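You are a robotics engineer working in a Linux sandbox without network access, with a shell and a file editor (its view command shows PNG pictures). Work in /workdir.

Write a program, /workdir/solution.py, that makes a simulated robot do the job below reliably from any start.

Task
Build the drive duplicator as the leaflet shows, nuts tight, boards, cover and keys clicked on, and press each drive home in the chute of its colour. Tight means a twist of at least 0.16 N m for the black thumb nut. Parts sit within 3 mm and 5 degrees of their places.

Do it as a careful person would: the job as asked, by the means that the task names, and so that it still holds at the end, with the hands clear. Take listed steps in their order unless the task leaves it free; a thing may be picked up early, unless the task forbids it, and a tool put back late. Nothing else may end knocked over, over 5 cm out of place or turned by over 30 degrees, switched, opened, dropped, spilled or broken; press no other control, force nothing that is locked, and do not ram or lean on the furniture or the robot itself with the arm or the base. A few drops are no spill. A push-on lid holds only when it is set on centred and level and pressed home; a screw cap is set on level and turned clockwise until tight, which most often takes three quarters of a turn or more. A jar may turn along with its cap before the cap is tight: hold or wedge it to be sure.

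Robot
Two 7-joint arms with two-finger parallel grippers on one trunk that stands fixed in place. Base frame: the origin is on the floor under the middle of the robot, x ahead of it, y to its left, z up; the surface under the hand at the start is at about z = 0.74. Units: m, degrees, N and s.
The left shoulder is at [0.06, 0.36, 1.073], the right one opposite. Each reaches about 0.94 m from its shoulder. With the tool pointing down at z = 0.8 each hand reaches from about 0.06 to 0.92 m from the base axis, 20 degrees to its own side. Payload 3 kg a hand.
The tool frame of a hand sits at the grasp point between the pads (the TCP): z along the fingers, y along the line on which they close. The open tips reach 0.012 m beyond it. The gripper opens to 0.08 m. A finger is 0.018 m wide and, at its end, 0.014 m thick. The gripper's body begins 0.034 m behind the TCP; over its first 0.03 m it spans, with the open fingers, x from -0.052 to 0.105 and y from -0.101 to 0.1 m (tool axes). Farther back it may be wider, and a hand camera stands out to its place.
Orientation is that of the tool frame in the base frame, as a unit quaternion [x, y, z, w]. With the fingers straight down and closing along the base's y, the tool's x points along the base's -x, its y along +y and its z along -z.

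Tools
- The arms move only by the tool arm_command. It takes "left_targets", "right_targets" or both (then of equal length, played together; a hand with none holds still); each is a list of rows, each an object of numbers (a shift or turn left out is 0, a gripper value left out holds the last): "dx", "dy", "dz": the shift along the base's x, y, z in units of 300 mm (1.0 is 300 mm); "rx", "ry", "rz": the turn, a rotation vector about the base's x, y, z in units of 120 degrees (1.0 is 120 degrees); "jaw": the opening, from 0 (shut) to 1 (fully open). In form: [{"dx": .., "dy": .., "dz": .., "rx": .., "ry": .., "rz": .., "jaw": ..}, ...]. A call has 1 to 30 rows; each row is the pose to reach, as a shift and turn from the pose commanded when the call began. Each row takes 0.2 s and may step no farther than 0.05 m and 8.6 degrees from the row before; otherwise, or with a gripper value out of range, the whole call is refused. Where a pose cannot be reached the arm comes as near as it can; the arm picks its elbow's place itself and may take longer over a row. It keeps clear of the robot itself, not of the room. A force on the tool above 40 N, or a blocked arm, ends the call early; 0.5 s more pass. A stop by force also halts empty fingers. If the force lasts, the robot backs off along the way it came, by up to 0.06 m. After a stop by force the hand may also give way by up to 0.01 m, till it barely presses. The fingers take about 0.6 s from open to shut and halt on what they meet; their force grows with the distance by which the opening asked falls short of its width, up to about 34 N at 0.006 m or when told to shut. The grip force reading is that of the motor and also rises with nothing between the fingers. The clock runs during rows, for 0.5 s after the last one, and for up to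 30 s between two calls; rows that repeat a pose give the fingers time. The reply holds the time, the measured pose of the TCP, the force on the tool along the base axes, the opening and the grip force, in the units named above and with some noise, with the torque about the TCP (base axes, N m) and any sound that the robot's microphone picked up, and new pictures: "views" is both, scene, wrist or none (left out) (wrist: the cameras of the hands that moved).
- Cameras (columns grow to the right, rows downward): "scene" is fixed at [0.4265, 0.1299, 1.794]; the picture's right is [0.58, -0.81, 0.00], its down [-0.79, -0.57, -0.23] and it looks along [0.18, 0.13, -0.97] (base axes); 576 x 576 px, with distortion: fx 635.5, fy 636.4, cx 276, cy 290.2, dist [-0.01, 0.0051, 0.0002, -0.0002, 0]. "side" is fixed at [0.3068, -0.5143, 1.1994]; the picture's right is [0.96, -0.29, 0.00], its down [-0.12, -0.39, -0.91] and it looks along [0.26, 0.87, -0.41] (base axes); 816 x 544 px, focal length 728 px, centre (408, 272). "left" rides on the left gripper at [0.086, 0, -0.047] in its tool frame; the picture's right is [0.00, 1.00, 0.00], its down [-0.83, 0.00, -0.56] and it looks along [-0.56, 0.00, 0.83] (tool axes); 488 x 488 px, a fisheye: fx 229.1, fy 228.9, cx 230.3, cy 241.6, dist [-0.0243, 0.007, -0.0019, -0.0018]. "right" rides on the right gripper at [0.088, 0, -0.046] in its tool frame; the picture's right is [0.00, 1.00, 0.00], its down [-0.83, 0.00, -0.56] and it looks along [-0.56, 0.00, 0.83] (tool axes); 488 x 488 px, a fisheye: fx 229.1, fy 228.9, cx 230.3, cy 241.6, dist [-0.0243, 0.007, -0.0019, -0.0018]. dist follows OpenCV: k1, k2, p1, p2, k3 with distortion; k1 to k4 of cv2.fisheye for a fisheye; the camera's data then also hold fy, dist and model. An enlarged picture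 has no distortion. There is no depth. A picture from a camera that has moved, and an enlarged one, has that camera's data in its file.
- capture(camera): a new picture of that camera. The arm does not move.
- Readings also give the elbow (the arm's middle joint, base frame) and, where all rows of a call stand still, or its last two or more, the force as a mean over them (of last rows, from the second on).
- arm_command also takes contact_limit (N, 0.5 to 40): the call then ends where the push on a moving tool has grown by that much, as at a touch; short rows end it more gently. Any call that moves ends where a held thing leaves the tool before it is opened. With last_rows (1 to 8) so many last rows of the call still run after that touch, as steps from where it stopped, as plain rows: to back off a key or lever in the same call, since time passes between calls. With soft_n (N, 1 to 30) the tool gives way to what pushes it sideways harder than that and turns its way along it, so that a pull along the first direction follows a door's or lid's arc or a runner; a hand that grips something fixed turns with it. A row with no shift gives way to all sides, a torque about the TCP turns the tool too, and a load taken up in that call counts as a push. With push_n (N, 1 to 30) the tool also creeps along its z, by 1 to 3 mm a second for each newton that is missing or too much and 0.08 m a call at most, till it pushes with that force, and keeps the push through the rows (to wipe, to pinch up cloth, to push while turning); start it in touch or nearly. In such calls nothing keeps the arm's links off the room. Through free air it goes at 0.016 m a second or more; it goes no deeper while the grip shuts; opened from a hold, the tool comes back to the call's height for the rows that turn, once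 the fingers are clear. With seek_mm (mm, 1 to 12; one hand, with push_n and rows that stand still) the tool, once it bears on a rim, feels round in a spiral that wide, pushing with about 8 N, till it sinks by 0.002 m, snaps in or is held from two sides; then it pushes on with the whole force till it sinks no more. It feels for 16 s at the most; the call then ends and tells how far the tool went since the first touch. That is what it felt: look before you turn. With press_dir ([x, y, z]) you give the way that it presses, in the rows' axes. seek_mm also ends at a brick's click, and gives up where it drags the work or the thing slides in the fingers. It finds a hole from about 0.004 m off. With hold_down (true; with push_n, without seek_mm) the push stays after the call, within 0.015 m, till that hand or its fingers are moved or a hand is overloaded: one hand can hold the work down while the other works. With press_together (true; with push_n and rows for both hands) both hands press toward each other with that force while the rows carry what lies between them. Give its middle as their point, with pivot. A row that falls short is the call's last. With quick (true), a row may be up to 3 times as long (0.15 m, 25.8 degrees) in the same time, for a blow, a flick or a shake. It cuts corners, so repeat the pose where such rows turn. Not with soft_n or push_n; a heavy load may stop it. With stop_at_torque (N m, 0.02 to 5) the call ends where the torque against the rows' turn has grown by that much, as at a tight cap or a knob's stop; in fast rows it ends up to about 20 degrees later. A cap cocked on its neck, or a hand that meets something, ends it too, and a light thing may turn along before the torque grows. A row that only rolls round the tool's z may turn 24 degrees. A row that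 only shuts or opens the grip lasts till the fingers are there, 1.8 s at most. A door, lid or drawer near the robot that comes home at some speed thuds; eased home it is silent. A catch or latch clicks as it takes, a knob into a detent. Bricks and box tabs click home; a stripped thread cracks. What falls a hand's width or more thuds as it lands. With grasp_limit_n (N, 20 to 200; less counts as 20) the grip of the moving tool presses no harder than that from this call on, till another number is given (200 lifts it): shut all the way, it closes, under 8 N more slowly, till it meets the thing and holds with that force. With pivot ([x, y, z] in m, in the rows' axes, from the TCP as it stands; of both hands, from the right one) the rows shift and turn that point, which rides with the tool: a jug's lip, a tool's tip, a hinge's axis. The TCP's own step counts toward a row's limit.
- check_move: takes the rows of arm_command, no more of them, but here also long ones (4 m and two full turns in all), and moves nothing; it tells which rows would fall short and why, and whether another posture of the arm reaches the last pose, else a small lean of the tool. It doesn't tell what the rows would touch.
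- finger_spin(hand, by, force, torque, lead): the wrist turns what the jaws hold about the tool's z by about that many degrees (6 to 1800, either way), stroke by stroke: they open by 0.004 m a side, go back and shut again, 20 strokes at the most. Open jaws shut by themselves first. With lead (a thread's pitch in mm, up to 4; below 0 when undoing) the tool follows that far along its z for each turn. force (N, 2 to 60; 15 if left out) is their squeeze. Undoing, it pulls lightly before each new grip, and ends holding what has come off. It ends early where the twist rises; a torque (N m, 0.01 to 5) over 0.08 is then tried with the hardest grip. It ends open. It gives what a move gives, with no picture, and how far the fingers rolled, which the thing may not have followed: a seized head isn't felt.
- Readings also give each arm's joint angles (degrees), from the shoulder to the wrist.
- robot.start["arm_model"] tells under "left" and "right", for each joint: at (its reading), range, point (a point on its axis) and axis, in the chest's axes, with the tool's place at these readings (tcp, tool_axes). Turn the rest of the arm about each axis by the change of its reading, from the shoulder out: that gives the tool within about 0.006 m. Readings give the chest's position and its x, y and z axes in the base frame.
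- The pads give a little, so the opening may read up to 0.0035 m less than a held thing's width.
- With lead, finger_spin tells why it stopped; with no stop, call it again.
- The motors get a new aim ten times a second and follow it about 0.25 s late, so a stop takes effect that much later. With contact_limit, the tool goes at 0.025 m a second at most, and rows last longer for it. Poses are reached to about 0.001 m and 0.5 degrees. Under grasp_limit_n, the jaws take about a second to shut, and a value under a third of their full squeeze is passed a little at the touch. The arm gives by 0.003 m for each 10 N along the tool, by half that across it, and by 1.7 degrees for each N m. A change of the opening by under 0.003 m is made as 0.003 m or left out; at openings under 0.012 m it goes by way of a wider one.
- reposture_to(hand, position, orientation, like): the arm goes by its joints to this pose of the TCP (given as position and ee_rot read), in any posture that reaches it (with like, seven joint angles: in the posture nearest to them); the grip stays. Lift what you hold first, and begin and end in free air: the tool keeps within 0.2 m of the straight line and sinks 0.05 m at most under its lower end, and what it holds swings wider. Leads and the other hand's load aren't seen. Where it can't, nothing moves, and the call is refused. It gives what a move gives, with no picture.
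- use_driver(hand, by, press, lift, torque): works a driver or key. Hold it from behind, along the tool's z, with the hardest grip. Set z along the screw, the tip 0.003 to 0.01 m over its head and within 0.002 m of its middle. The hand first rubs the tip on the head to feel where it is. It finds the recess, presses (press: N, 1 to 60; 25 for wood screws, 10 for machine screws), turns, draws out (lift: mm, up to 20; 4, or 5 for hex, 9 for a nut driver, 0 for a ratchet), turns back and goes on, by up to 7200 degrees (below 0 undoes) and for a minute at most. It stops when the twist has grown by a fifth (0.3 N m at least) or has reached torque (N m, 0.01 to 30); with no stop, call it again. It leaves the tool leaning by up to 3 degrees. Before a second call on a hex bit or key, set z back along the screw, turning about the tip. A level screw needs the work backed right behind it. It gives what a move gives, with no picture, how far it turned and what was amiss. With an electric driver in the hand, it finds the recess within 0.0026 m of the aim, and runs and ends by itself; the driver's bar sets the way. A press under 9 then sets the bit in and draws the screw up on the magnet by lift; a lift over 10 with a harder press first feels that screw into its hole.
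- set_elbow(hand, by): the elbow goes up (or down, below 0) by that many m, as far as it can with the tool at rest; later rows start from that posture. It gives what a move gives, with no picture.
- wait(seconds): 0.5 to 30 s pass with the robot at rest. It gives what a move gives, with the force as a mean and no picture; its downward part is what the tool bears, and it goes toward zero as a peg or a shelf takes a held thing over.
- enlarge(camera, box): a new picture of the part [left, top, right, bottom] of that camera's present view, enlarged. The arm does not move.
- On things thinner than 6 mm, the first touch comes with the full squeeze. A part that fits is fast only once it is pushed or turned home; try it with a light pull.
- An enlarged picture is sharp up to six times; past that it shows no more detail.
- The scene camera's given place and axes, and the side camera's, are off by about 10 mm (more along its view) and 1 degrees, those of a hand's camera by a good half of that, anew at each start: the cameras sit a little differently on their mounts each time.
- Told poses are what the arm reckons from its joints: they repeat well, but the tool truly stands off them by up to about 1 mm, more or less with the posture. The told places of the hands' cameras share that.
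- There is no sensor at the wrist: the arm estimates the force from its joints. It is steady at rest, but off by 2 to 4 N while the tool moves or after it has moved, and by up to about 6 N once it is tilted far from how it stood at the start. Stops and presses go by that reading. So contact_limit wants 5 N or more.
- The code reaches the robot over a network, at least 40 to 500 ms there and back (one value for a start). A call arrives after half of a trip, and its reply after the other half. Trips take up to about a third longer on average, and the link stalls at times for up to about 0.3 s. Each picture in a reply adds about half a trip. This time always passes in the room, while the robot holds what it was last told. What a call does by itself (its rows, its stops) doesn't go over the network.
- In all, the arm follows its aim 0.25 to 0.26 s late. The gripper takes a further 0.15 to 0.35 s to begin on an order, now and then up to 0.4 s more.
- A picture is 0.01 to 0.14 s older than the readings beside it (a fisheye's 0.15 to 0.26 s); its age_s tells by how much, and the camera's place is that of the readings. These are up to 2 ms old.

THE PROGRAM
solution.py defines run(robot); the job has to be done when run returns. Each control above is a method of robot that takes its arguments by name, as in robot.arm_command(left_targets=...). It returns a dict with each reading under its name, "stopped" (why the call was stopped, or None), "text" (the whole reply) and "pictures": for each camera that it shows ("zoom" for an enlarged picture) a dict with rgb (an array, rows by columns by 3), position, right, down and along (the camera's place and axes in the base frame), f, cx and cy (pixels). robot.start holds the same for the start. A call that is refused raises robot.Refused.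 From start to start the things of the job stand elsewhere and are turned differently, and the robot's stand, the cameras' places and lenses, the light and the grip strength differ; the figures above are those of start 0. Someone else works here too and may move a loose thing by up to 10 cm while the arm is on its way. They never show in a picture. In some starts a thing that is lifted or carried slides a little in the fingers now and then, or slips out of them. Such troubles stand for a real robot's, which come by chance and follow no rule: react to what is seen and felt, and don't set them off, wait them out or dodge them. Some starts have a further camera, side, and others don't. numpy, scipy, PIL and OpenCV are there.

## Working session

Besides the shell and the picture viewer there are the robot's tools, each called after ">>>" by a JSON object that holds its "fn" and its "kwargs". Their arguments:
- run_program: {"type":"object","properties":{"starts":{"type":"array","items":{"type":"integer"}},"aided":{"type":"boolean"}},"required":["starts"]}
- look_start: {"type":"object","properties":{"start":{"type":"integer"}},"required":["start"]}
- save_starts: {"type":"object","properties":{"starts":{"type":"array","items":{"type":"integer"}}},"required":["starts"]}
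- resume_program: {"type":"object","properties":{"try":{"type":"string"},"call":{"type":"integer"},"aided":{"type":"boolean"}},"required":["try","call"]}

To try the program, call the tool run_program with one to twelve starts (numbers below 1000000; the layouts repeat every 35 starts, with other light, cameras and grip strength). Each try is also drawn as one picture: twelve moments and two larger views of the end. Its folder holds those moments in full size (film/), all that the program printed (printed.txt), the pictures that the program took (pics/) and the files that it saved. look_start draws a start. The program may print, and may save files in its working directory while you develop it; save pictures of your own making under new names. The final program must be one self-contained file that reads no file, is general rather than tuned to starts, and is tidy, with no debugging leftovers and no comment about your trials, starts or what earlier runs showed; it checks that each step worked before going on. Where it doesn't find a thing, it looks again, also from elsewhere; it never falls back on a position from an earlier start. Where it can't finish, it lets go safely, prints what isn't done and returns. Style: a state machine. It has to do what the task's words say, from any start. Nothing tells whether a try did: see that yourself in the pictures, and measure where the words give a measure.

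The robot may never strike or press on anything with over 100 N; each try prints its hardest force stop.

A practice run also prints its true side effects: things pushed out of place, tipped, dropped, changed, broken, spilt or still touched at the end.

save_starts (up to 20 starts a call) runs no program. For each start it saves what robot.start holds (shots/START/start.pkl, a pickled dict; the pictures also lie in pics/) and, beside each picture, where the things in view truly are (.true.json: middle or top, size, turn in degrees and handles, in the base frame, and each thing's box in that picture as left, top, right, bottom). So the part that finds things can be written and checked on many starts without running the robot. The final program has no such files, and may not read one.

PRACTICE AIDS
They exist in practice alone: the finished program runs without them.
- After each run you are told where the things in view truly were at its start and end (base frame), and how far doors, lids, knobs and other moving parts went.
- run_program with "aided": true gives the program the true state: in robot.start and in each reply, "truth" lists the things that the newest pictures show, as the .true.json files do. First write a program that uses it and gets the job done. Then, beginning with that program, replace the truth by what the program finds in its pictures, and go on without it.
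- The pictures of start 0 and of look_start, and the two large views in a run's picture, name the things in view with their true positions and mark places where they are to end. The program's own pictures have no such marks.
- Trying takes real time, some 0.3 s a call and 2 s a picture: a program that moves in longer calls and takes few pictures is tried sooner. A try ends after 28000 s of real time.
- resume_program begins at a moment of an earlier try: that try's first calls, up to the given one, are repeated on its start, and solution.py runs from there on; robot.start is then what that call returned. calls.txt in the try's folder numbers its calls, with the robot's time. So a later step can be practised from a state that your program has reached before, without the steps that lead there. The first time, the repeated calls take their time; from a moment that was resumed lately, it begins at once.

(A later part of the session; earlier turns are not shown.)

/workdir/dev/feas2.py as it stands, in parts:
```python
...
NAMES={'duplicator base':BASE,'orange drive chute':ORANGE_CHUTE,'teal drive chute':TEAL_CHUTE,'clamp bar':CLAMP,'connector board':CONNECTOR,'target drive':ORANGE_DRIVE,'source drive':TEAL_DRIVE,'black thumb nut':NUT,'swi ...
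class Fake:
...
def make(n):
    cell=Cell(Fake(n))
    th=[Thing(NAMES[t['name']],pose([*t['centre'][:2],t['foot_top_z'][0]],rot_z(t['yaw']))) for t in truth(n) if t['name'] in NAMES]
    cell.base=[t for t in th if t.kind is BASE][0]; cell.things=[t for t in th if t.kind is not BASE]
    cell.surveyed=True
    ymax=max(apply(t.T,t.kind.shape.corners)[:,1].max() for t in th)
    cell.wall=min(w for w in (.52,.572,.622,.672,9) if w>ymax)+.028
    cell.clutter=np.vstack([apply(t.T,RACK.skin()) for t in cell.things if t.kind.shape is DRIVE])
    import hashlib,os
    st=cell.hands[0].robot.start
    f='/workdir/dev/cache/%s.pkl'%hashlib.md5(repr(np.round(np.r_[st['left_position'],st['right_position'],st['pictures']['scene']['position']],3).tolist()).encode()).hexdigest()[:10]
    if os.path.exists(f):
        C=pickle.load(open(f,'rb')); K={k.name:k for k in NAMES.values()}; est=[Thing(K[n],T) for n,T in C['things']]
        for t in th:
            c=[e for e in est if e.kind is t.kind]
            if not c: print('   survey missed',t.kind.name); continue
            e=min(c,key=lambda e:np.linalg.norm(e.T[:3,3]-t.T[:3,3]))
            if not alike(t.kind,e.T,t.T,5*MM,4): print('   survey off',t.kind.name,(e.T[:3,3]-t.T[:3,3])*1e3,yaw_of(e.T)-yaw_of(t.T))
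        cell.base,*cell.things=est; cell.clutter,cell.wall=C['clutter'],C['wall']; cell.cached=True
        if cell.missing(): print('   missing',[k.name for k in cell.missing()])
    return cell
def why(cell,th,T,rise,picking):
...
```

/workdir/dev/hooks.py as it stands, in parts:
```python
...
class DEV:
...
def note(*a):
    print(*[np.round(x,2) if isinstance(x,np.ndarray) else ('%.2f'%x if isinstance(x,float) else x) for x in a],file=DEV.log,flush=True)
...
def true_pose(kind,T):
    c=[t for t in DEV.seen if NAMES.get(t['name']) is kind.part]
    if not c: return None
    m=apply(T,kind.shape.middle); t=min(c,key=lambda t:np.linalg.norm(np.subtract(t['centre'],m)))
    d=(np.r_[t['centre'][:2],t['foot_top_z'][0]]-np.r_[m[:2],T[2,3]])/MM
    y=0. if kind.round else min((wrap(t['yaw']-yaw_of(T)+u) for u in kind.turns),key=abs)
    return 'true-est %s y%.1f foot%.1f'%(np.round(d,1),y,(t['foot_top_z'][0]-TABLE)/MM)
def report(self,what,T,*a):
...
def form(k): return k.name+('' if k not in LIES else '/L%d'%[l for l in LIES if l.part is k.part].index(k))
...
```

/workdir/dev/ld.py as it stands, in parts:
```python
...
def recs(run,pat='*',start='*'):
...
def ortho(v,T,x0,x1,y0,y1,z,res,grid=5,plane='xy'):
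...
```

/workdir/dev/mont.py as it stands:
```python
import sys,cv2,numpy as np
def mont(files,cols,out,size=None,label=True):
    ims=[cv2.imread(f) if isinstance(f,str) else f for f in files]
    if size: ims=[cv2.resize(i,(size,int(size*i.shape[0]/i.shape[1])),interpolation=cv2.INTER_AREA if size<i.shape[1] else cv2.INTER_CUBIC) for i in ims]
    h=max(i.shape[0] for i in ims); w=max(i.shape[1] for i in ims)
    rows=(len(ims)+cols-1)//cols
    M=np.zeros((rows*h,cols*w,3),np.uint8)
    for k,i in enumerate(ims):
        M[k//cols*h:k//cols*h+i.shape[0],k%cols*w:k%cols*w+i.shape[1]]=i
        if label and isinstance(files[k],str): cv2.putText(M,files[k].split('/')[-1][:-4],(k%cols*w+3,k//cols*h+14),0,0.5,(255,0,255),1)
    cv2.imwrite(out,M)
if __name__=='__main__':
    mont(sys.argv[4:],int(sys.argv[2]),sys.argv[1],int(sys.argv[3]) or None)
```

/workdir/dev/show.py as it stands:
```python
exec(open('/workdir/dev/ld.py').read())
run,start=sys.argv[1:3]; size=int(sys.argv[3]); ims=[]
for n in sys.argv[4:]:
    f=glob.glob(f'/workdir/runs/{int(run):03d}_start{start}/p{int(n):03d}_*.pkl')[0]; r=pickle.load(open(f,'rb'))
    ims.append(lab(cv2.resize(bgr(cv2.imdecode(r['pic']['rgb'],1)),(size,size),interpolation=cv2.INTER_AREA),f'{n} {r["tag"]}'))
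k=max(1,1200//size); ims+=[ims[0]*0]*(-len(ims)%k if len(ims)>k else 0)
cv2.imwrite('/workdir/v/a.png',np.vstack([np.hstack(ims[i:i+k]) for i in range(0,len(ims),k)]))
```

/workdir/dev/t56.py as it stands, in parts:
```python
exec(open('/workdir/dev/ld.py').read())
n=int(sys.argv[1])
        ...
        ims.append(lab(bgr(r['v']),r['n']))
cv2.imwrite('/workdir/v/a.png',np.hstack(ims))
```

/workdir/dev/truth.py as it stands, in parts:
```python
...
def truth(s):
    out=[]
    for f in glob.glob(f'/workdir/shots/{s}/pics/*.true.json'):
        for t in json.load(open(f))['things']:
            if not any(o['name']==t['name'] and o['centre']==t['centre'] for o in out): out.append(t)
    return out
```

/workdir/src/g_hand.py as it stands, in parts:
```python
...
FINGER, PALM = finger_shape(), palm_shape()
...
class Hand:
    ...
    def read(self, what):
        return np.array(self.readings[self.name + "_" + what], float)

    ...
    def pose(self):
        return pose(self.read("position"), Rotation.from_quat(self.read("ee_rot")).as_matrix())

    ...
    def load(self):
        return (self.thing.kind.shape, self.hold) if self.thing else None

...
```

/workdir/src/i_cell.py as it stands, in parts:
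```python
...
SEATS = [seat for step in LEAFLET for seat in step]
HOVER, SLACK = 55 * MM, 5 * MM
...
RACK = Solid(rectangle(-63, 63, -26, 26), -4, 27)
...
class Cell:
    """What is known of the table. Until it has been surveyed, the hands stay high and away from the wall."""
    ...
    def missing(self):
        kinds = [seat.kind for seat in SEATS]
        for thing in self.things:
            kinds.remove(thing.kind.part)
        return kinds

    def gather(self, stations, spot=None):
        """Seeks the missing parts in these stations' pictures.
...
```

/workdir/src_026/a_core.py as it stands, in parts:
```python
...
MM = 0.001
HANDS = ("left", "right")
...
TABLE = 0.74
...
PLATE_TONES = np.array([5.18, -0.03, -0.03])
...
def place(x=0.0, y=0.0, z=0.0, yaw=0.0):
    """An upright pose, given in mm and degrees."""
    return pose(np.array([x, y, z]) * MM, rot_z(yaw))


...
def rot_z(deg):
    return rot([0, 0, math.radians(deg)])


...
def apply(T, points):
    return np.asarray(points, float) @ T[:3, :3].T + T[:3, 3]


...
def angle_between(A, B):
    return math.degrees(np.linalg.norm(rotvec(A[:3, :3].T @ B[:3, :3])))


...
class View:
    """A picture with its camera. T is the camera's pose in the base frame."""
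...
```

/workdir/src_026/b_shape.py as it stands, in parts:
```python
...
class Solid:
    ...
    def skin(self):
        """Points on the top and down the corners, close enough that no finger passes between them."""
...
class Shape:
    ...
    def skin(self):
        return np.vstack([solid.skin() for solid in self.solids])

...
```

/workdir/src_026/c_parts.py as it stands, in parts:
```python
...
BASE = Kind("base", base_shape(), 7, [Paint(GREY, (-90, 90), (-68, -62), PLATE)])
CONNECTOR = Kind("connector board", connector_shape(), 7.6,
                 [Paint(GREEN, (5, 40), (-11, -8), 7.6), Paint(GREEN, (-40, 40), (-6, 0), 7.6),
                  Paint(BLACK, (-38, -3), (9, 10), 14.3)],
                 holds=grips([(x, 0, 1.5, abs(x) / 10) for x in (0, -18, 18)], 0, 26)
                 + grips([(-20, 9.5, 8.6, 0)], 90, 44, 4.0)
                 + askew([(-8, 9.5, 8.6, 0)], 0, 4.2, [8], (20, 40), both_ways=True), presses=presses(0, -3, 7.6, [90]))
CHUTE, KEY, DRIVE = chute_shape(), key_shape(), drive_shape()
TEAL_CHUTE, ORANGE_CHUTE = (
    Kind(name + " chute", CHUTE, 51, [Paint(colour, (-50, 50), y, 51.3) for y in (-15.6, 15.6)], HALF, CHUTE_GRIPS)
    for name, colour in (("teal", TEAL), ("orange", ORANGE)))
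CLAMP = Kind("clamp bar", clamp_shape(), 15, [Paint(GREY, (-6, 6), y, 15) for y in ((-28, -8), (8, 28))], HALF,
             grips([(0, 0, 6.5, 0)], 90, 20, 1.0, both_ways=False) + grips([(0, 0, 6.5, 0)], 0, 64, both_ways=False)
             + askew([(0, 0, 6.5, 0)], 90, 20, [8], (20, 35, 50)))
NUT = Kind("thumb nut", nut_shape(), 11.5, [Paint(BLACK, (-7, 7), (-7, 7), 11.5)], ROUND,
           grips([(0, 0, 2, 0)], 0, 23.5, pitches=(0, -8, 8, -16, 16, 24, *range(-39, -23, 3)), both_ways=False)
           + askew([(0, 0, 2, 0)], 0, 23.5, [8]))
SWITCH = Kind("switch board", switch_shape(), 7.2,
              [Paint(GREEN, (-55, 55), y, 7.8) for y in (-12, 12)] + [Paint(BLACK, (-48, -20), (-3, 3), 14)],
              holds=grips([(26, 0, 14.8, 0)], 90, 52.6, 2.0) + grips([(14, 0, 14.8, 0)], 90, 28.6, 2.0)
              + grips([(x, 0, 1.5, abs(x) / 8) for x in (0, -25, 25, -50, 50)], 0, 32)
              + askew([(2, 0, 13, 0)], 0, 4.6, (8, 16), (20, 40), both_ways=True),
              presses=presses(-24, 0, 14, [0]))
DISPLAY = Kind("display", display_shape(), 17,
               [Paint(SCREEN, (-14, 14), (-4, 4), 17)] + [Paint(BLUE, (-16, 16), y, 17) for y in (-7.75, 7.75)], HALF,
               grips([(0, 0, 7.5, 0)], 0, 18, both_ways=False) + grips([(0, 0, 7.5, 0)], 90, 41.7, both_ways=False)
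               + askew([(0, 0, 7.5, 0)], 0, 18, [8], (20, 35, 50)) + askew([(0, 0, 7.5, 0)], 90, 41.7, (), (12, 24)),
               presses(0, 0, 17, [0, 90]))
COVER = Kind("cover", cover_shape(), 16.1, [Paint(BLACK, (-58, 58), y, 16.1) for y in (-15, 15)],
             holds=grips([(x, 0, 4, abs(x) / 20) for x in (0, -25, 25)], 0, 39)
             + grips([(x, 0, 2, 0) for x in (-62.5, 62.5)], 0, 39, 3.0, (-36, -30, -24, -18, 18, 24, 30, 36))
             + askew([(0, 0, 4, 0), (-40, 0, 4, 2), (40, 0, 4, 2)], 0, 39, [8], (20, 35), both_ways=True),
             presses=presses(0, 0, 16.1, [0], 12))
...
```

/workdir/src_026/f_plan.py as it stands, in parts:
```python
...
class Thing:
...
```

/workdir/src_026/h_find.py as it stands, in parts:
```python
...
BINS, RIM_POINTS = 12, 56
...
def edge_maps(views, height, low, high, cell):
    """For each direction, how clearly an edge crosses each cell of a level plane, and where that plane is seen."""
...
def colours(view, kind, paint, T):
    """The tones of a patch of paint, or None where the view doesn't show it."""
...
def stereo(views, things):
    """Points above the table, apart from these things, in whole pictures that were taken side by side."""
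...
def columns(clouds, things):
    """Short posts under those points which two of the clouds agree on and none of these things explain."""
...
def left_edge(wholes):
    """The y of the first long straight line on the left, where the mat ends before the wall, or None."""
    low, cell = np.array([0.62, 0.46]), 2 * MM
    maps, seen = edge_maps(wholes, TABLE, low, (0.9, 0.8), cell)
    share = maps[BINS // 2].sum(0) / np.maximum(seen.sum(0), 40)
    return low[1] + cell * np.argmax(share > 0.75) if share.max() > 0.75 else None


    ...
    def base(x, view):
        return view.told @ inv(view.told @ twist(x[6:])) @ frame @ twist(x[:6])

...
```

```bash
cd /workdir && cat >> dev/hooks.py <<'E'
_plan=Cell.plan
def plan(self,seats):
    if not self.slack:
        DEV.plans=getattr(DEV,'plans',0)+1
        pickle.dump(dict(things=[(form(t.kind),t.T,SEATS.index(t.seat) if t.seat else None,t.relays,t.perched) for t in [self.base]+self.things],clutter=self.clutter if DEV.plans==1 else None,wall=self.wall,mishaps=self.mishaps,seats=[SEATS.index(s) for s in seats],hands=[(h.fix,h.grey) for h in self.hands]),open('cell%02d.pkl'%DEV.plans,'wb'))
        if DEV.plans==1: note('!! wall %.3f'%self.wall,'clutter',len(self.clutter))
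    return _plan(self,seats)
Cell.plan=plan
E
cat > dev/t57.py <<'E'
exec(open('/workdir/dev/feas2.py').read().split("if __name__")[0])
run,n=map(int,sys.argv[1:3])
R=recs(run,'survey',n); fix={r['cam']:r['fix'] for r in recs(run,'sight',n)}; fix.update({r['cam']:r['fix'] for r in recs(run,'align',n)})
for r in R: r['v'].T=r['v'].told@fix.get(r['cam'],np.eye(4))
wholes=[[R[k+i]['v'] for i in (0,10,11)] for k in range(0,72,12)]
cell=make(n%35); print('wall by truth',cell.wall)
print('edge',left_edge(sum(wholes,[])))
clouds=[stereo(w,cell.things+[cell.base]) for w in wholes]
C=columns(clouds,cell.things+[cell.base]); print(len(C))
th=[t for t in cell.things if t.kind is COVER][0]
near=C[np.linalg.norm(C[:,:2]-th.T[:2,3],axis=1)<0.12]; print(near[near[:,2]>0.75].round(3)[:20])
for t in cell.things:
    if t.kind in(CONNECTOR,TEAL_CHUTE,ORANGE_CHUTE,CLAMP,NUT,SWITCH,DISPLAY):
        s=[s for s in SEATS if s.kind is t.kind and all(x.seat is not s for x in cell.things)][0]; t.T,t.seat=cell.base.T@s.T,s
for wall in (cell.wall,left_edge(sum(wholes,[]))+0.028):
    cell.wall=wall
    p,s=cell.plan([s for s in SEATS if s.kind is COVER]); print(wall,p and (p.cost,p.grip.T[:3,3],p.grip.askew))
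    why(cell,th,th.T,HOVER,True)
E
OMP_NUM_THREADS=1 python3 dev/t57.py 28 34; sed -n 128,160p src/c_parts.py; sed -n '/^def grips/,/^class Paint/p' src/c_parts.py
```

```text
wall by truth 0.65
edge 0.5660000000000001
6684
[[0.658 0.448 0.754]
 [0.658 0.462 0.754]
 [0.665 0.434 0.754]
 [0.665 0.441 0.754]
 [0.665 0.448 0.754]
 [0.665 0.455 0.754]
 [0.665 0.462 0.754]
 [0.665 0.469 0.754]
 [0.672 0.434 0.754]
 [0.672 0.441 0.754]
 [0.672 0.455 0.754]
 [0.672 0.462 0.754]
 [0.672 0.469 0.754]
 [0.672 0.483 0.754]
 [0.679 0.434 0.754]
 [0.679 0.441 0.754]
 [0.679 0.448 0.754]
 [0.679 0.455 0.754]
 [0.679 0.462 0.754]
 [0.679 0.469 0.754]]
0.65 (np.float64(8.361236613941207), array([-0.069,  0.   ,  0.016]), False)
    pick cover [0.664 0.54 ] yaw 165 far [0.63, 1.084] n 456 ok 178
       left links 69 hand 10 [-47.   0.  18.] w39 [-0.48  0.36 -0.8 ] [('cover', 10), ('wall', 46)]
       left links 68 hand 9 [-47.   0.  18.] w39 [-0.56  0.22 -0.8 ] [('cover', 9), ('wall', 27)]
0.5940000000000001 (np.float64(43.46815484367536), array([-0.047,  0.   ,  0.018]), True)
    pick cover [0.664 0.54 ] yaw 165 far [0.63, 1.084] n 456 ok 1
       left links 69 hand 5 [-47.   0.  18.] w39 [-0.27  0.54 -0.8 ] [('cover', 5), ('wall', 10)]
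       left links 67 hand 0 [-47.   0.  18.] w39 [-0.38  0.45 -0.81] [('wall', 0), ('cover', 6)]
    return s.done()


class Grip:
    """A way to hold a part: the tool's pose T in the part's frame and the width between the pads.

    The tips are at (x, y, z) in mm. They close along the part's y, or along its x for a yaw of 90. Where reach or room
    is short, the hand meets the part askew, at the pose `first`. The part then lines up with the pads more or less."""

    def __init__(self, x, y, z, yaw, pitch, width, cost, roll, skew):
        R, slant = tool_down(yaw, pitch), math.radians(math.hypot(roll, skew))
        self.T = pose(np.array([x, y, z + 8 * abs(math.sin(math.radians(pitch)))]) * MM - 12 * MM * R[:, 2], R)
        self.first = pose(apply(self.T, 4 * MM * UP), rot_z(skew) @ R @ rot_x(roll)) @ place(z=-4)
        self.width, self.askew = width * MM, slant > 0
        self.widest = (width + 18 * math.sin(slant)) / math.cos(slant) * MM
        self.opening = min(OPEN, self.widest + 10 * MM)
        tips = [(u * 9 * MM, v * (self.opening / 2 + 13 * MM), 12 * MM) for u in (-1, 1) for v in (-1, 1)]
        self.first[2, 3] += max(0.0, 0.5 * MM - apply(self.first, tips)[:, 2].min())
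        self.tips = apply(self.first, tips)
        self.cost = cost + (pitch / 25) ** 2 + (6 + abs(roll) + abs(skew) / 4) * self.askew


def grips(spots, yaw, width, cost=0.0, pitches=(0, -12, 12, -18, -24, 24, -36), both_ways=True, slants=((0, 0),)):
    return [Grip(x, y, z, yaw + flip, pitch, width, cost + extra, *slant) for x, y, z, extra in spots
            for flip in ((0, 180) if both_ways else (0,)) for pitch in pitches for slant in slants]


def askew(spots, yaw, width, rolls, skews=(), pitches=(0, -12, 12, -24, 24, -36), both_ways=False):
    rolls, skews = ([0] + [sign * angle for angle in angles for sign in (-1, 1)] for angles in (rolls, skews))
    return grips(spots, yaw, width, 0, pitches, both_ways, [(roll, skew) for roll in rolls for skew in skews][1:])


class Paint:
def grips(spots, yaw, width, cost=0.0, pitches=(0, -12, 12, -18, -24, 24, -36), both_ways=True, slants=((0, 0),)):
    return [Grip(x, y, z, yaw + flip, pitch, width, cost + extra, *slant) for x, y, z, extra in spots
            for flip in ((0, 180) if both_ways else (0,)) for pitch in pitches for slant in slants]


def askew(spots, yaw, width, rolls, skews=(), pitches=(0, -12, 12, -24, 24, -36), both_ways=False):
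    rolls, skews = ([0] + [sign * angle for angle in angles for sign in (-1, 1)] for angles in (rolls, skews))
    return grips(spots, yaw, width, 0, pitches, both_ways, [(roll, skew) for roll in rolls for skew in skews][1:])


class Paint:
```

```bash
cd /workdir && cat src/f_plan.py
```

```text
# ---------------------------------------------------------------- what stands where, and how the hand gets past it

HAND_BOXES = MM * np.array([[(-19, -102, -45), (19, 102, -34)], [(-24, -104, -110), (24, 104, -45)],
                            [(-53, -30, -110), (45, 30, -45)], [(45, -20, -95), (108, 20, -48)]])
HAND_CORNERS = np.array([(x, y, z) for box in HAND_BOXES for x in box[:, 0] for y in box[:, 1] for z in box[:, 2]])
FINGER_BONUS = 3 * MM
LEAST_ROOM, AMPLE_ROOM = 3.2 * MM, 14 * MM
RELEASE = 3 * MM


def box_room(points, low, high):
    d = np.maximum(low - points, points - high)
    return np.linalg.norm(np.maximum(d, 0), axis=-1) + np.minimum(d.max(-1), 0)


def hand_room(points, opening, slack):
    """How far the hand is from these points, given in the tool's frame. The fingers may come nearer than the rest."""
    x, y, z = points.T
    across = np.abs(y) - opening / 2
    thickness = 13.5 * MM + 0.2 * (12 * MM - z)
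    d = np.stack([np.abs(x) - 9 * MM, np.maximum(-across, across - thickness),
                  np.maximum(z - 12 * MM, -36 * MM - z)])
    room = np.linalg.norm(np.maximum(d, 0), axis=0) + np.minimum(d.max(0), 0) + FINGER_BONUS
    return min([room.min()] + [box_room(points, *box).min() + slack for box in HAND_BOXES])


class Thing:
    def __init__(self, kind, T):
        self.kind, self.T, self.seat, self.relays, self.perched = kind, T, None, 0, False


class Obstacles:
    """Points that the arm keeps away from, together with the table and the wall on the left.

    With slack, the hand's body and the links may use up the margins that their models have."""

    def __init__(self, points, table, wall, slack=0.0):
        self.points, self.table, self.wall, self.slack = points, table, wall, slack
        self.tall = points[points[:, 2] > table + 0.06]

    def near(self, T, reach):
        close = np.abs(self.points[:, :2] - T[:2, 3]).max(1) < reach
        return self.points[close & (self.points[:, 2] > T[2, 3] - reach + 0.1)]

    def hand(self, T, opening, load=None):
        """The room round the hand at the pose T, and round its load (a shape and its pose in the tool's frame)."""
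        corners = apply(T, HAND_CORNERS)
        room = min(corners[:, 2].min() - self.table, self.wall - corners[:, 1].max() - 5 * MM)
        points = self.near(T, 0.17)
        if len(points):
            room = min(room, hand_room(apply(inv(T), points), opening, self.slack))
        if load:
            shape, at = load[0], T @ load[1]
            corners = apply(at, shape.corners)
            room = min(room, corners[:, 2].min() - self.table, self.wall - corners[:, 1].max())
            points = self.near(at, 0.15)
            if len(points):
                room = min(room, box_room(apply(inv(at), points), shape.low, shape.high).min())
        return room

    def links(self, centres):
        room = np.minimum(centres[:, 2] - self.table, self.wall - centres[:, 1])
        if len(self.tall):
            room = np.minimum(room, cdist(centres, self.tall).min(1) + 4 * self.slack)
        return (room - LINK_RADII).min() - 10 * MM


def pose_costs(arm, poses, rise):
    """What it costs in reach to go down by rise to each of these poses, and the postures at them."""
    q, low = arm.solve(poses)
    _, high = arm.solve([shifted(T, rise * UP) for T in poses], q)
    ends = np.minimum(low, high)
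    return q, np.where(ends > 3, 4 * np.exp(-ends / 8) + (q[:, 4] / 90) ** 2, np.inf)


def room_cost(arm, q, obstacles, opening, rise):
    """What it costs in room to go straight down by rise to the posture q."""
    centres, T = arm.spheres(q)
    room = obstacles.links(centres[0])
    for up in (0, 0.15, 0.4, 0.7, 1):
        room = min(room, obstacles.hand(shifted(T[0], up * rise * UP), opening))
        if room < LEAST_ROOM:
            return np.inf
    return 3 * math.exp((LEAST_ROOM - room) / (2 * MM))


class Approach:
    """How one hand can come down, in each of these grips, on a part that has one of the poses in places.

    The room is worked out only as needed. Tool poses at which something went wrong before cost more."""

    def __init__(self, hand, grips, places, obstacles, rise, picking, mishaps):
        self.hand, self.grips, self.places = hand, grips, places
        self.obstacles, self.rise, self.picking, self.known = obstacles, rise, picking, {}
        poses = np.array([at @ (grip.first if picking else grip.T) for grip in grips for at in places])
        q, costs = pose_costs(hand.arm, poses, rise)
        if picking:
            costs[[apply(at, grip.tips)[:, 2].min() < min(TABLE, at[2, 3]) - 0.5 * MM
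                   for grip in grips for at in places]] = np.inf
        for T in mishaps:
            costs += 3 * (np.linalg.norm((poses - T)[:, :2] * (1, 1, 1, 25), axis=(1, 2)) < 0.5)
        self.postures, self.costs = q.reshape(len(grips), -1, 7), costs.reshape(len(grips), -1)

    def best(self, number):
        """The cost, the part's pose and the posture of the best way to come down in this grip."""
        if number not in self.known:
            grip, best = self.grips[number], (np.inf, None, None)
            opening = grip.opening if self.picking else grip.width + RELEASE
            for i in np.argsort(self.costs[number]):
                cost, q = self.costs[number, i], self.postures[number, i]
                if cost < best[0]:
                    cost += room_cost(self.hand.arm, q, self.obstacles, opening, self.rise)
                    best = min(best, (cost, self.places[i], q), key=lambda way: way[0])
            self.known[number] = best
        return self.known[number]


class Plan:
    """The cheapest grip in which a hand can both pick a thing up and put it down."""

    def __init__(self, thing, pick, put, bar=np.inf):
        self.thing, self.hand, self.rise, self.cost = thing, pick.hand, put.rise, np.inf
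        own = np.array([grip.cost for grip in pick.grips])
        bounds = own + pick.costs.min(1) + put.costs.min(1)
        for i in np.argsort(bounds):
            if bounds[i] < min(bar, self.cost) and pick.best(i)[0] < np.inf:
                cost = own[i] + pick.best(i)[0] + put.best(i)[0]
                if cost < self.cost:
                    self.cost, self.grip = cost, pick.grips[i]
                    (_, self.start, self.first), (_, self.goal, self.last) = pick.best(i), put.best(i)


def cheapest(thing, picks, puts, bar=np.inf):
    """The best of the hands' plans that costs less than bar, or None."""
    best = None
    for pick, put in zip(picks, puts):
        plan = Plan(thing, pick, put, bar)
        if plan.cost < bar:
            best, bar = plan, plan.cost
    return best


def way(arm, q0, q1):
    """Postures that take the tool from q0 to q1 along a straight line, turning about the upright."""
    share = np.linspace(0, 1, 13)[:, None]
    along = arm.chain(q0 + share * (q1 - q0))[2]
    yaw = np.unwrap([yaw_of(T[:3, :3] @ DOWN) for T in along], period=360)
    A, B = (pose(along[i, :3, 3], rot_z(-yaw[i]) @ along[i, :3, :3]) for i in (0, -1))
    lean = math.degrees(math.acos(min(1.0, -max(A[2, 2], B[2, 2]))))
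    n = math.ceil(max(np.linalg.norm(B[:3, 3] - A[:3, 3]) / 0.3, abs(yaw[-1] - yaw[0]) * lean / 3500,
                      np.abs(q1 - q0)[:6].max() / 70, 0.1))
    share = np.arange(1, n + 1) / n
    poses = [blend(A, B, s) for s in share]
    for T, s in zip(poses, share):
        T[:3, :3] = rot_z(yaw[0] + s * (yaw[-1] - yaw[0])) @ T[:3, :3]
    even = q0 + share[:, None] * (q1 - q0)
    q, ends = arm.solve(poses, even)
    good = (ends > 2) & (np.abs(q - even).max(1) < 50)
    good[-1] = False
    return np.where(good[:, None], q, even)


def way_room(arm, postures, obstacles, opening, load):
    steps = [np.linspace(a, b, 2 + int(np.abs(b - a).max() / 5)) for a, b in zip(postures, postures[1:])]
    return min(min(obstacles.links(centres), obstacles.hand(T, opening, load))
               for centres, T in zip(*arm.spheres(np.vstack(steps))))


def raised(arm, q, height):
    """The posture with the tool at least that high, drawn in toward the shoulder as far as need be."""
    T = arm.chain(q)[2][0]
    if T[2, 3] > height - 15 * MM:
        return q
    inward = unit((arm.shoulder - T[:3, 3]) * [1, 1, 0])
    above, ends = arm.solve([shifted(T, (height - T[2, 3]) * UP + d * inward) for d in np.arange(8) * 0.02], q)
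    return above[np.argmax(ends > 3)] if np.any(ends > 3) else q


def detour(arm, q0, q1):
    """A posture halfway from q0 to q1 but farther out, which keeps the elbow from swinging behind the shoulder."""
    T = arm.chain((q0 + q1) / 2)[2][0]
    q, ends = arm.solve(shifted(T, 0.15 * unit((T[:3, 3] - arm.shoulder) * [1, 1, 0])), (q0 + q1) / 2)
    return q[0] if ends[0] > 3 else (q0 + q1) / 2


def route(arm, q0, q1, obstacles, opening, load):
    """The postures by which the tool gets from q0 to q1 as low as is safe, or None."""
    tightest = min(way_room(arm, [q, q], obstacles, opening, load) for q in (q0, q1))
    best, most = None, min(0, tightest) - 3 * MM
    for direct in (True, False):
        for height in (0, 0.09, 0.13, 0.17, 0.21, 0.26, 0.31, 0.36):
            first, last = (raised(arm, q, obstacles.table + height) for q in (q0, q1))
            stops = [first, last] if direct else [first, detour(arm, first, last), last]
            postures = [q for a, b in zip(stops, stops[1:]) for q in way(arm, a, b)]
            postures = [first] * (first is not q0) + postures + [q1] * (last is not q1)
            room = way_room(arm, [q0] + postures, obstacles, opening, load)
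            if room >= min(25 * MM, 0.8 * tightest):
                return postures
            if room > most:
                best, most = postures, room
    return best
```

```bash
cd /workdir && sed -n '/^def left_edge/,$p' src/h_find.py; cat > /tmp/t.py <<'E'
exec(open('/workdir/dev/ld.py').read())
R=recs(28,'survey',34); fix={r['cam']:r['fix'] for r in recs(28,'sight',34)}
ims=[]
for k in (0,24):
    v=R[k]['v']; v.T=v.told@fix[R[k]['cam']]
    im=ortho(v,pose((0,0,0)),350,950,400,720,740,1.1,grid=0)
    for y in (520,572,622,672): cv2.line(im,(0,int((720-y)/1.1)),(15,int((720-y)/1.1)),(255,0,255),1); cv2.putText(im,str(y),(16,int((720-y)/1.1)+4),0,0.4,(255,0,255),1)
    ims.append(im)
cv2.imwrite('/workdir/v/a.png',np.hstack(ims))
E
python3 /tmp/t.py
```

```text
def left_edge(wholes):
    """The y of the first long straight line on the left, where the mat ends before the wall, or None."""
    low, cell = np.array([0.62, 0.46]), 2 * MM
    maps, seen = edge_maps(wholes, TABLE, low, (0.9, 0.8), cell)
    share = maps[BINS // 2].sum(0) / np.maximum(seen.sum(0), 40)
    return low[1] + cell * np.argmax(share > 0.75) if share.max() > 0.75 else None


def calibrate(sets, wholes, guess):
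    """Finds the error of the camera's mount from sets of pictures of the base and whole ones of the open fingers.

    Gives it together with the base's pose and the share of edges found."""
    spread = np.array([30, 30, 0.5, 0.1, 0.1, 10, 8, 8, 8, 0.8, 0.8, 0.8])
    seen = []
    for views in sets:
        for view in views:
            view.T = view.told
        for T in candidates(views, BASE, TABLE, guess[:2, 3] - 0.04, guess[:2, 3] + 0.04, 1):
            sight = unit(T[:3, 3] - views[0].T[:3, 3])
            poses = [shifted(T @ place(yaw=half + yaw), depth * MM * sight)
                     for half in HALF for yaw in (-1, 0, 1) for depth in range(-15, 16, 5)]
            poses = sweep(views, BASE.shape, poses, lattice(np.eye(3)[:2], 5, 1))
            seen.append((views[0], *best_fit(views, BASE.shape, poses, (3, 3, 4, 1, 1, 1))))
    if len(seen) < 3:
        return np.eye(4), guess, 0.0
    frame = max(seen, key=lambda found: found[2])[1]
    frame = pose((*frame[:2, 3], TABLE), rot_z(yaw_of(frame)))

    def base(x, view):
        return view.told @ inv(view.told @ twist(x[6:])) @ frame @ twist(x[:6])

    def pads(x, view):
        return view.told @ inv(view.told @ twist(x[6:])) @ view.tool

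    def misses(x):
        return np.concatenate([0.3 * x / spread] + [untwist(inv(T) @ base(x, view)) * (2, 2, 1, 1, 1, 4) * support
                                                    for view, T, support in seen])

    rough = least_squares(lambda x: misses(x - 1), np.ones(12), loss="soft_l1", diff_step=1e-3).x - 1
    sights = [(view, BASE.shape, base) for views in sets for view in views]
    x, _ = adjust(sights, rough, spread, (1.5, 1, 0.7))
    for view in map(copy.copy, wholes):
        view.T, view.screens = view.told, []
        sights.append((view, PADS, pads))
    x, support = adjust(sights, x, spread, (3, 2, 1.5, 1, 0.7, 0.5, 0.4))
    return twist(x[6:]), frame @ twist(x[:6]), support
```

View /workdir/v/a.png

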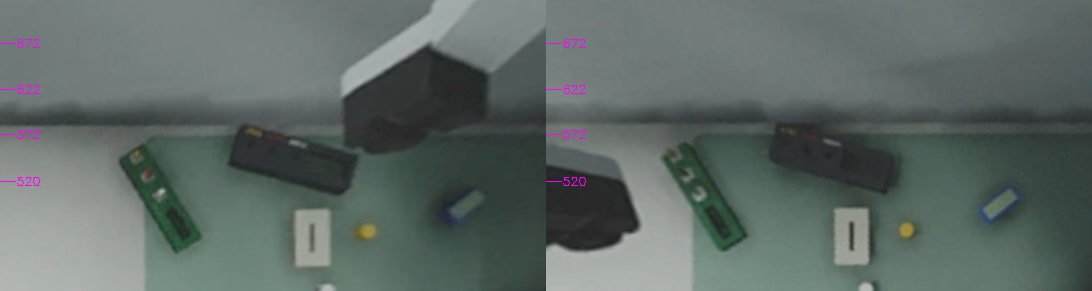

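```bash
cd /workdir && cat > /tmp/t.py <<'E'
exec(open('/workdir/dev/ld.py').read())
for run,ns in ((26,(16,18,19,21,24,25,26)),(28,range(28,35))):
  for n in ns:
    fs=sorted(glob.glob(f'/workdir/runs/{run:03d}_start{n}/p*_sight.pkl')); fix={}
    for f in fs:
        r=pickle.load(open(f,'rb')); fix[r['cam']]=r['fix']
    W=[]
    for k in range(0,72,12):
        for i in (0,10,11):
            r=pickle.load(open(f'/workdir/runs/{run:03d}_start{n}/p{k+i:03d}_survey.pkl','rb')); r['pic']['rgb']=cv2.imdecode(r['pic']['rgb'],1)
            v=View(r['pic']); v.T=v.told@fix.get(r['cam'],np.eye(4)); v.tool=r['tool']; v.screens=[(PALM if a else FINGER,T,g) for a,T,g in r['screens']]; W.append(v)
    low, cell = np.array([0.62, 0.46]), 2 * MM
    maps, seen = edge_maps(W, TABLE, low, (0.9, 0.8), cell)
    share = maps[BINS // 2].sum(0) / np.maximum(seen.sum(0), 40)
    i=np.argmax(share>0.75)
    print(n,round(left_edge(W),3),(share[i-2:i+20]*9.9).astype(int))
E
python3 /tmp/t.py
```

```text
16 0.564 [6 6 8 9 9 9 9 9 8 8 9 9 9 9 9 9 9 9 9 8 8 7]
18 0.57 [6 6 8 9 9 9 8 7 9 9 9 7 6 8 9 9 9 9 9 8 8 7]
19 0.518 [7 7 7 8 9 9 9 7 8 9 9 9 7 8 9 9 9 9 9 9 9 8]
21 0.57 [6 6 8 9 9 9 8 8 9 9 9 8 7 8 9 9 9 9 9 8 8 7]
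24 0.622 [5 5 8 9 9 9 6 7 9 9 9 8 9 9 9 9 9 8 8 8 7 6]
25 0.508 [4 6 7 7 7 7 6 7 9 9 9 9 8 9 9 9 9 8 9 9 9 9]
26 0.566 [5 6 7 8 9 9 9 8 8 8 9 9 9 8 9 9 9 9 9 8 8 7]
28 0.568 [5 6 8 9 9 9 9 9 8 8 9 9 9 9 9 9 9 9 9 9 8 7]
29 0.52 [6 6 8 9 9 9 8 9 9 9 9 9 9 9 9 9 9 9 9 8 8 7]
30 0.518 [6 6 7 9 9 9 9 8 9 9 9 9 9 8 9 9 9 9 9 8 8 7]
31 0.512 [6 7 7 7 9 9 9 9 9 9 9 9 9 9 9 8 9 9 9 9 9 9]
32 0.568 [5 6 8 9 9 9 8 7 8 9 9 9 8 9 9 9 9 9 8 8 7 7]
33 0.618 [6 7 8 9 9 9 9 8 9 9 9 9 9 9 9 9 9 9 8 8 7 6]
34 0.566 [6 6 7 8 8 9 9 8 7 7 8 9 9 7 8 8 9 9 9 9 8 8]
```

```bash
cd /workdir && cat > dev/mkcache.py <<'E'
exec(open('/workdir/dev/feas2.py').read().split("if __name__")[0])
import hashlib
class St: pass
run=int(sys.argv[1])
for n in map(int,sys.argv[2:]):
    R=recs(run,'survey',n); fix={r['cam']:r['fix'] for r in recs(run,'sight',n)+recs(run,'recover',n)}
    cell=Cell(Fake(n)); cell.face=lambda *a:None
    for r in R: r['v'].T=r['v'].told@fix.get(r['cam'],r['fix'])
    tt=[Thing(NAMES[t['name']],pose([*t['centre'][:2],t['foot_top_z'][0]],rot_z(t['yaw']))) for t in truth(n) if t['name'] in NAMES]
    cell.base=[t for t in tt if t.kind is BASE][0]; grey={}
    for cam in HANDS:
        pl=[colours(r['v'],BASE,BASE.paints[0],cell.base.T) for r in R[72:] if r['cam']==cam]
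        grey[cam]=PLATE_TONES+np.median(np.vstack([c for c in pl if c is not None]),0)
    S=[]
    for k in range(0,72,12):
        s=St()
        for r in R[k:k+12]: r['v'].grey=grey[r['cam']]
        s.wholes=[R[k+i]['v'] for i in (0,10,11)]; s.zooms=[r['v'] for r in R[k+1:k+10]]; S.append(s)
    cell.gather(S)
    for t in cell.things:
        if t.kind.shape is DRIVE and angle_between(t.T,[x for x in tt if x.kind is t.kind][0].T)>90: t.T=t.T@place(yaw=180)
    clouds=[stereo(s.wholes,cell.things+[cell.base]) for s in S]
    clutter=np.vstack([columns(clouds,cell.things+[cell.base])]+[apply(t.T,RACK.skin()) for t in cell.things if t.kind.shape is DRIVE])
    wall=left_edge([v for s in S for v in s.wholes])+0.028
    st=cell.hands[0].robot.start
    f='/workdir/dev/cache/%s.pkl'%hashlib.md5(repr(np.round(np.r_[st['left_position'],st['right_position'],st['pictures']['scene']['position']],3).tolist()).encode()).hexdigest()[:10]
    pickle.dump(dict(things=[(t.kind.name,t.T) for t in [cell.base]+cell.things],clutter=clutter,wall=wall,hands=[(fix.get(c,np.eye(4)),grey[c]) for c in HANDS]),open(f,'wb'))
    print(n,[k.name for k in cell.missing()],wall,list(fix),flush=True)
E
(OMP_NUM_THREADS=1 python3 dev/mkcache.py 26 16 18 19 21 24 25 26 > /tmp/mk1.txt 2>&1; OMP_NUM_THREADS=1 python3 dev/mkcache.py 28 28 29 30 31 32 33 34 >> /tmp/mk1.txt 2>&1; OMP_NUM_THREADS=1 python3 dev/mkcache.py 23 17 >> /tmp/mk1.txt 2>&1 ) > /dev/null 2>&1 &
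ls runs/028_start30 | grep -E "^p2(3|4)" | tr '\n' ' '; python3 dev/show.py 28 30 400 231 232 236 237 255 256; sed -n '/^def cover_shape/,/^def /p' src/c_parts.py
```

```text
p230_sight.pkl p231_align.pkl p232_align.pkl p233_align.pkl p234_align.pkl p235_align.pkl p236_align.pkl p237_align.pkl p238_align.pkl p239_align.pkl p240_align.pkl p241_align.pkl p242_align.pkl p243_align.pkl p244_align.pkl p245_align.pkl p246_align.pkl p247_align.pkl p248_align.pkl p249_align.pkl def cover_shape():
    s = Shape()
    s.box(-63.5, 63.5, -19.5, 19.5, 0, 16.1, foot=0.5, corner=2.2)
    s.rim(rectangle(-56, -12, -10, 10), 16.1, wall=-1)
    for x in STEMS:
        s.rim(rectangle(x - 3.6, x + 3.6, -3.6, 3.6), 16.1, wall=-1)
    return s.done()


def key_shape():
```

View /workdir/v/a.png

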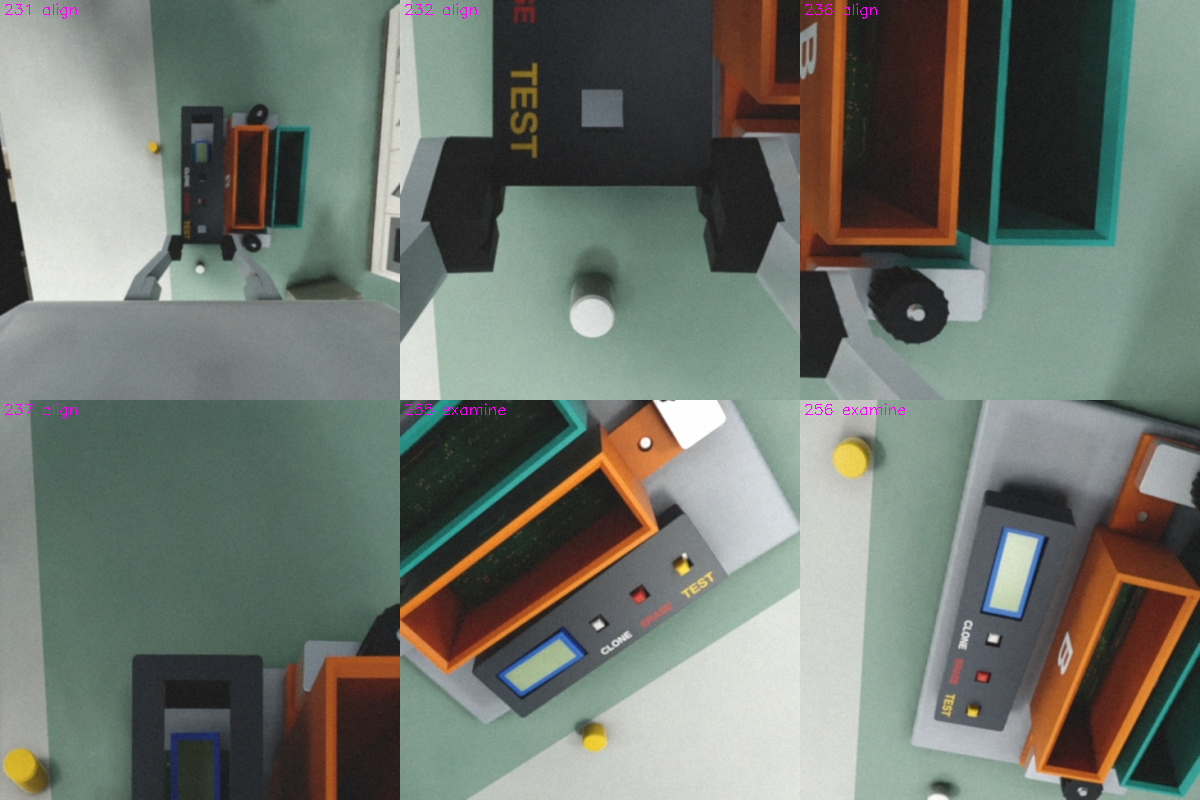

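```bash
cd /workdir && for d in runs/02[023468]_start*; do awk -v d=${d#runs/} '/^== /{on=($0 ~ /^== (switch )?cover -> (switch )?cover/); if(on){match($0,/at \[[^]]*\] z \[[^]]*\]/); z=substr($0,RSTART+3,RLENGTH-3); k=0; h=$0~/ left cost/?"L":"R"; s=""}} on&&/^  align/{k++; if(k<=2){l=$0; sub(/ y.*/,"",l); sub(/  align/,"",l); if(k==1) s=l; else {sub(/.*true-est/,"",l); s=s l}}} on&&/^  (touch|seek|tips)/{s=s" "$1" "$2} on&&/^  inspect|TROUBLE/{print d,h,z,s; on=0}' $d/log.txt; done | sed -E "s/ +/ /g; s/\[ /[/g; s/ \]/]/g; s/true-est/te/; s/_start/_/; s/ z \[([-0-9.]+) [^]]*\]/ \1/; s/touch/t/g" | cut -c1-170
```

```text
020_1 L [-68. 0. 16.] 0.5 0.92 0.65 [-0.12 0.51 0.56 0.47 -0.15 -0.73] te [1.6 0.7 -0.6] t 1.71 tips -0.29
020_6 L [-68. 0. 16.] 0.5 0.90 0.68 [-0.67 0.32 -0.23 0.6 0.1 -0.25] te [1.1 -0.1 -0.7] t 11.14 seek 1.04 tips 0.29
022_10 L [-68. 0. 16.] 0.5 
022_10 R [68. 0. 16.] -0.5 0.92 0.77 [-0.34 0.05 -0.13 -0.18 0. 0.06] te [-0.1 -1. -0.8] t -0.42 tips -0.48
022_11 L [68. 0. 16.] -0.5 0.94 0.81 [-0.31 0.41 -0.21 0.36 -0.08 -0.01] te [-1.3 1.7 -1.6] t 6.48 [-1.3 1.7 -1.6] t -1.04 tips 0.41
023_13 L [68. 0. 16.] -0.5 0.85 0.76 [-0.82 0.18 -0.32 0.08 -0.03 0.02] te [-0.2 1. -1.] t 6.88 [0.4 0.1 -0.6] t -2.04 tips -0.01
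023_15 R [68. 0. 16.] -0.5 0.95 0.80 [-0.08 -0.03 -0.16 -0.41 -0.11 -0.54] te [1.3 0.3 -0.9] [1. 0.1 -1.3] t 0.56 tips 0.21
023_20 L [68. 0. 16.] -0.5 0.85 0.77 [0.49 0.19 0.23 -0.31 0.1 0.51] te [-1.5 0.4 -0.6] [-2. 0.6 -0.9] t -1.15 tips -0.16
023_22 L [-68. 0. 16.] 0.5 0.96 0.82 [0.94 0.24 -0.31 -0.25 -0.52 -0.23] te [-0.3 -0.2 -0.6] t 6.99 [-0.2 -0.5 -1.2] t 5.98 seek -0.05 tips 0.56
026_16 L [68. 0. 16.] -0.5 
026_16 L [68. 0. 16.] -0.5 0.91 0.75 [-0.11 0.4 -0.13 0.11 -0.08 -0.76] te [0.5 2.9 -1.6] t 0.82 tips 0.25
026_18 L [-68. 0. 16.] 0.5 0.92 0.75 [0.14 0.23 -0.12 0.55 -0.15 -0.17] te [-1.4 -0.3 -0.3] t -1.12 tips 0.09
026_19 L [-68. 0. 16.] 0.5 1.00 0.75 [-0.72 0.27 -0.06 0.08 0.16 -0.54] te [1. -1.8 -1.1] t -0.42 tips -0.10
026_21 L [68. 0. 16.] -0.5 0.96 0.91 [-0.56 0.02 -0.22 -0.24 -0.03 -0.27] te [-0.8 0.3 0.4] t -0.53 tips 0.38
026_24 L [68. 0. 16.] -0.5 0.89 0.53 [0.68 0.1 -0.06 -0.19 -0.22 -0.36] te [-0.7 -1.4 -2.6] [-1. -0.9 -3.4] t 8.65 t -1.35 tips 1.17
026_25 L [-68. 0. 16.] 0.5 0.89 0.72 [0.33 0.15 0.07 -0.36 -0.03 -0.01] te [-0.6 -0.2 -0.3] t -0.83 tips -0.32
026_26 L [-68. 0. 16.] 0.5 0.91 0.78 [-0.33 0.22 0.18 -0.17 0.24 0.18] te [1.7 -0.6 0.1] t -0.14 tips 0.28
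028_28 L [68. 0. 16.] -0.5 0.97 0.82 [-0.41 0.26 -0.16 0.16 0.01 0.08] te [-0.9 0. -1.3] t -0.14 tips -0.49
028_29 L [68. 0. 16.] -0.5 0.92 0.79 [0.3 0.16 -0.31 -0.03 -0.34 -0.51] te [0.5 0.6 -1.8] t -0.30 tips -0.46
028_30 L [68. 0. 16.] -0.5 0.79 0.75 [1.52 0.27 -3.67 -0.09 -3.48 -0.1] te [-0.1 0.3 -8.7] [0.6 0.9 -4.4] t 13.23 t 9.77 seek 3.88 t 9.44 seek 1.53 tips 5.52 tips 5.32
028_30 L [-68. 0. 16.] 0.5 
028_30 L [-68. 0. 16.] 0.5 
028_30 L [-68. 0. 16.] 0.5 
028_30 L [-68. 0. 16.] 0.5 
028_31 L [68. 0. 16.] -0.5 0.93 0.87 [0.15 0.33 -0.11 0.08 -0.13 0.18] te [-0.7 -0.6 -0.5] t 5.36 [0.2 -0.7 -0.6] t -2.09 tips -0.15
028_32 R [68. 0. 16.] -0.5 0.89 0.64 [-0.02 0.5 -0.29 0.12 -0.26 0.32] te [-2.3 2.3 -0.6] t -0.11 tips 0.65
028_33 L [68. 0. 16.] -0.5 0.97 0.80 [0.01 0.46 -0.06 0.39 -0.04 -0.55] te [-1.4 -0.7 -0.3] t -1.00 tips -0.11
```

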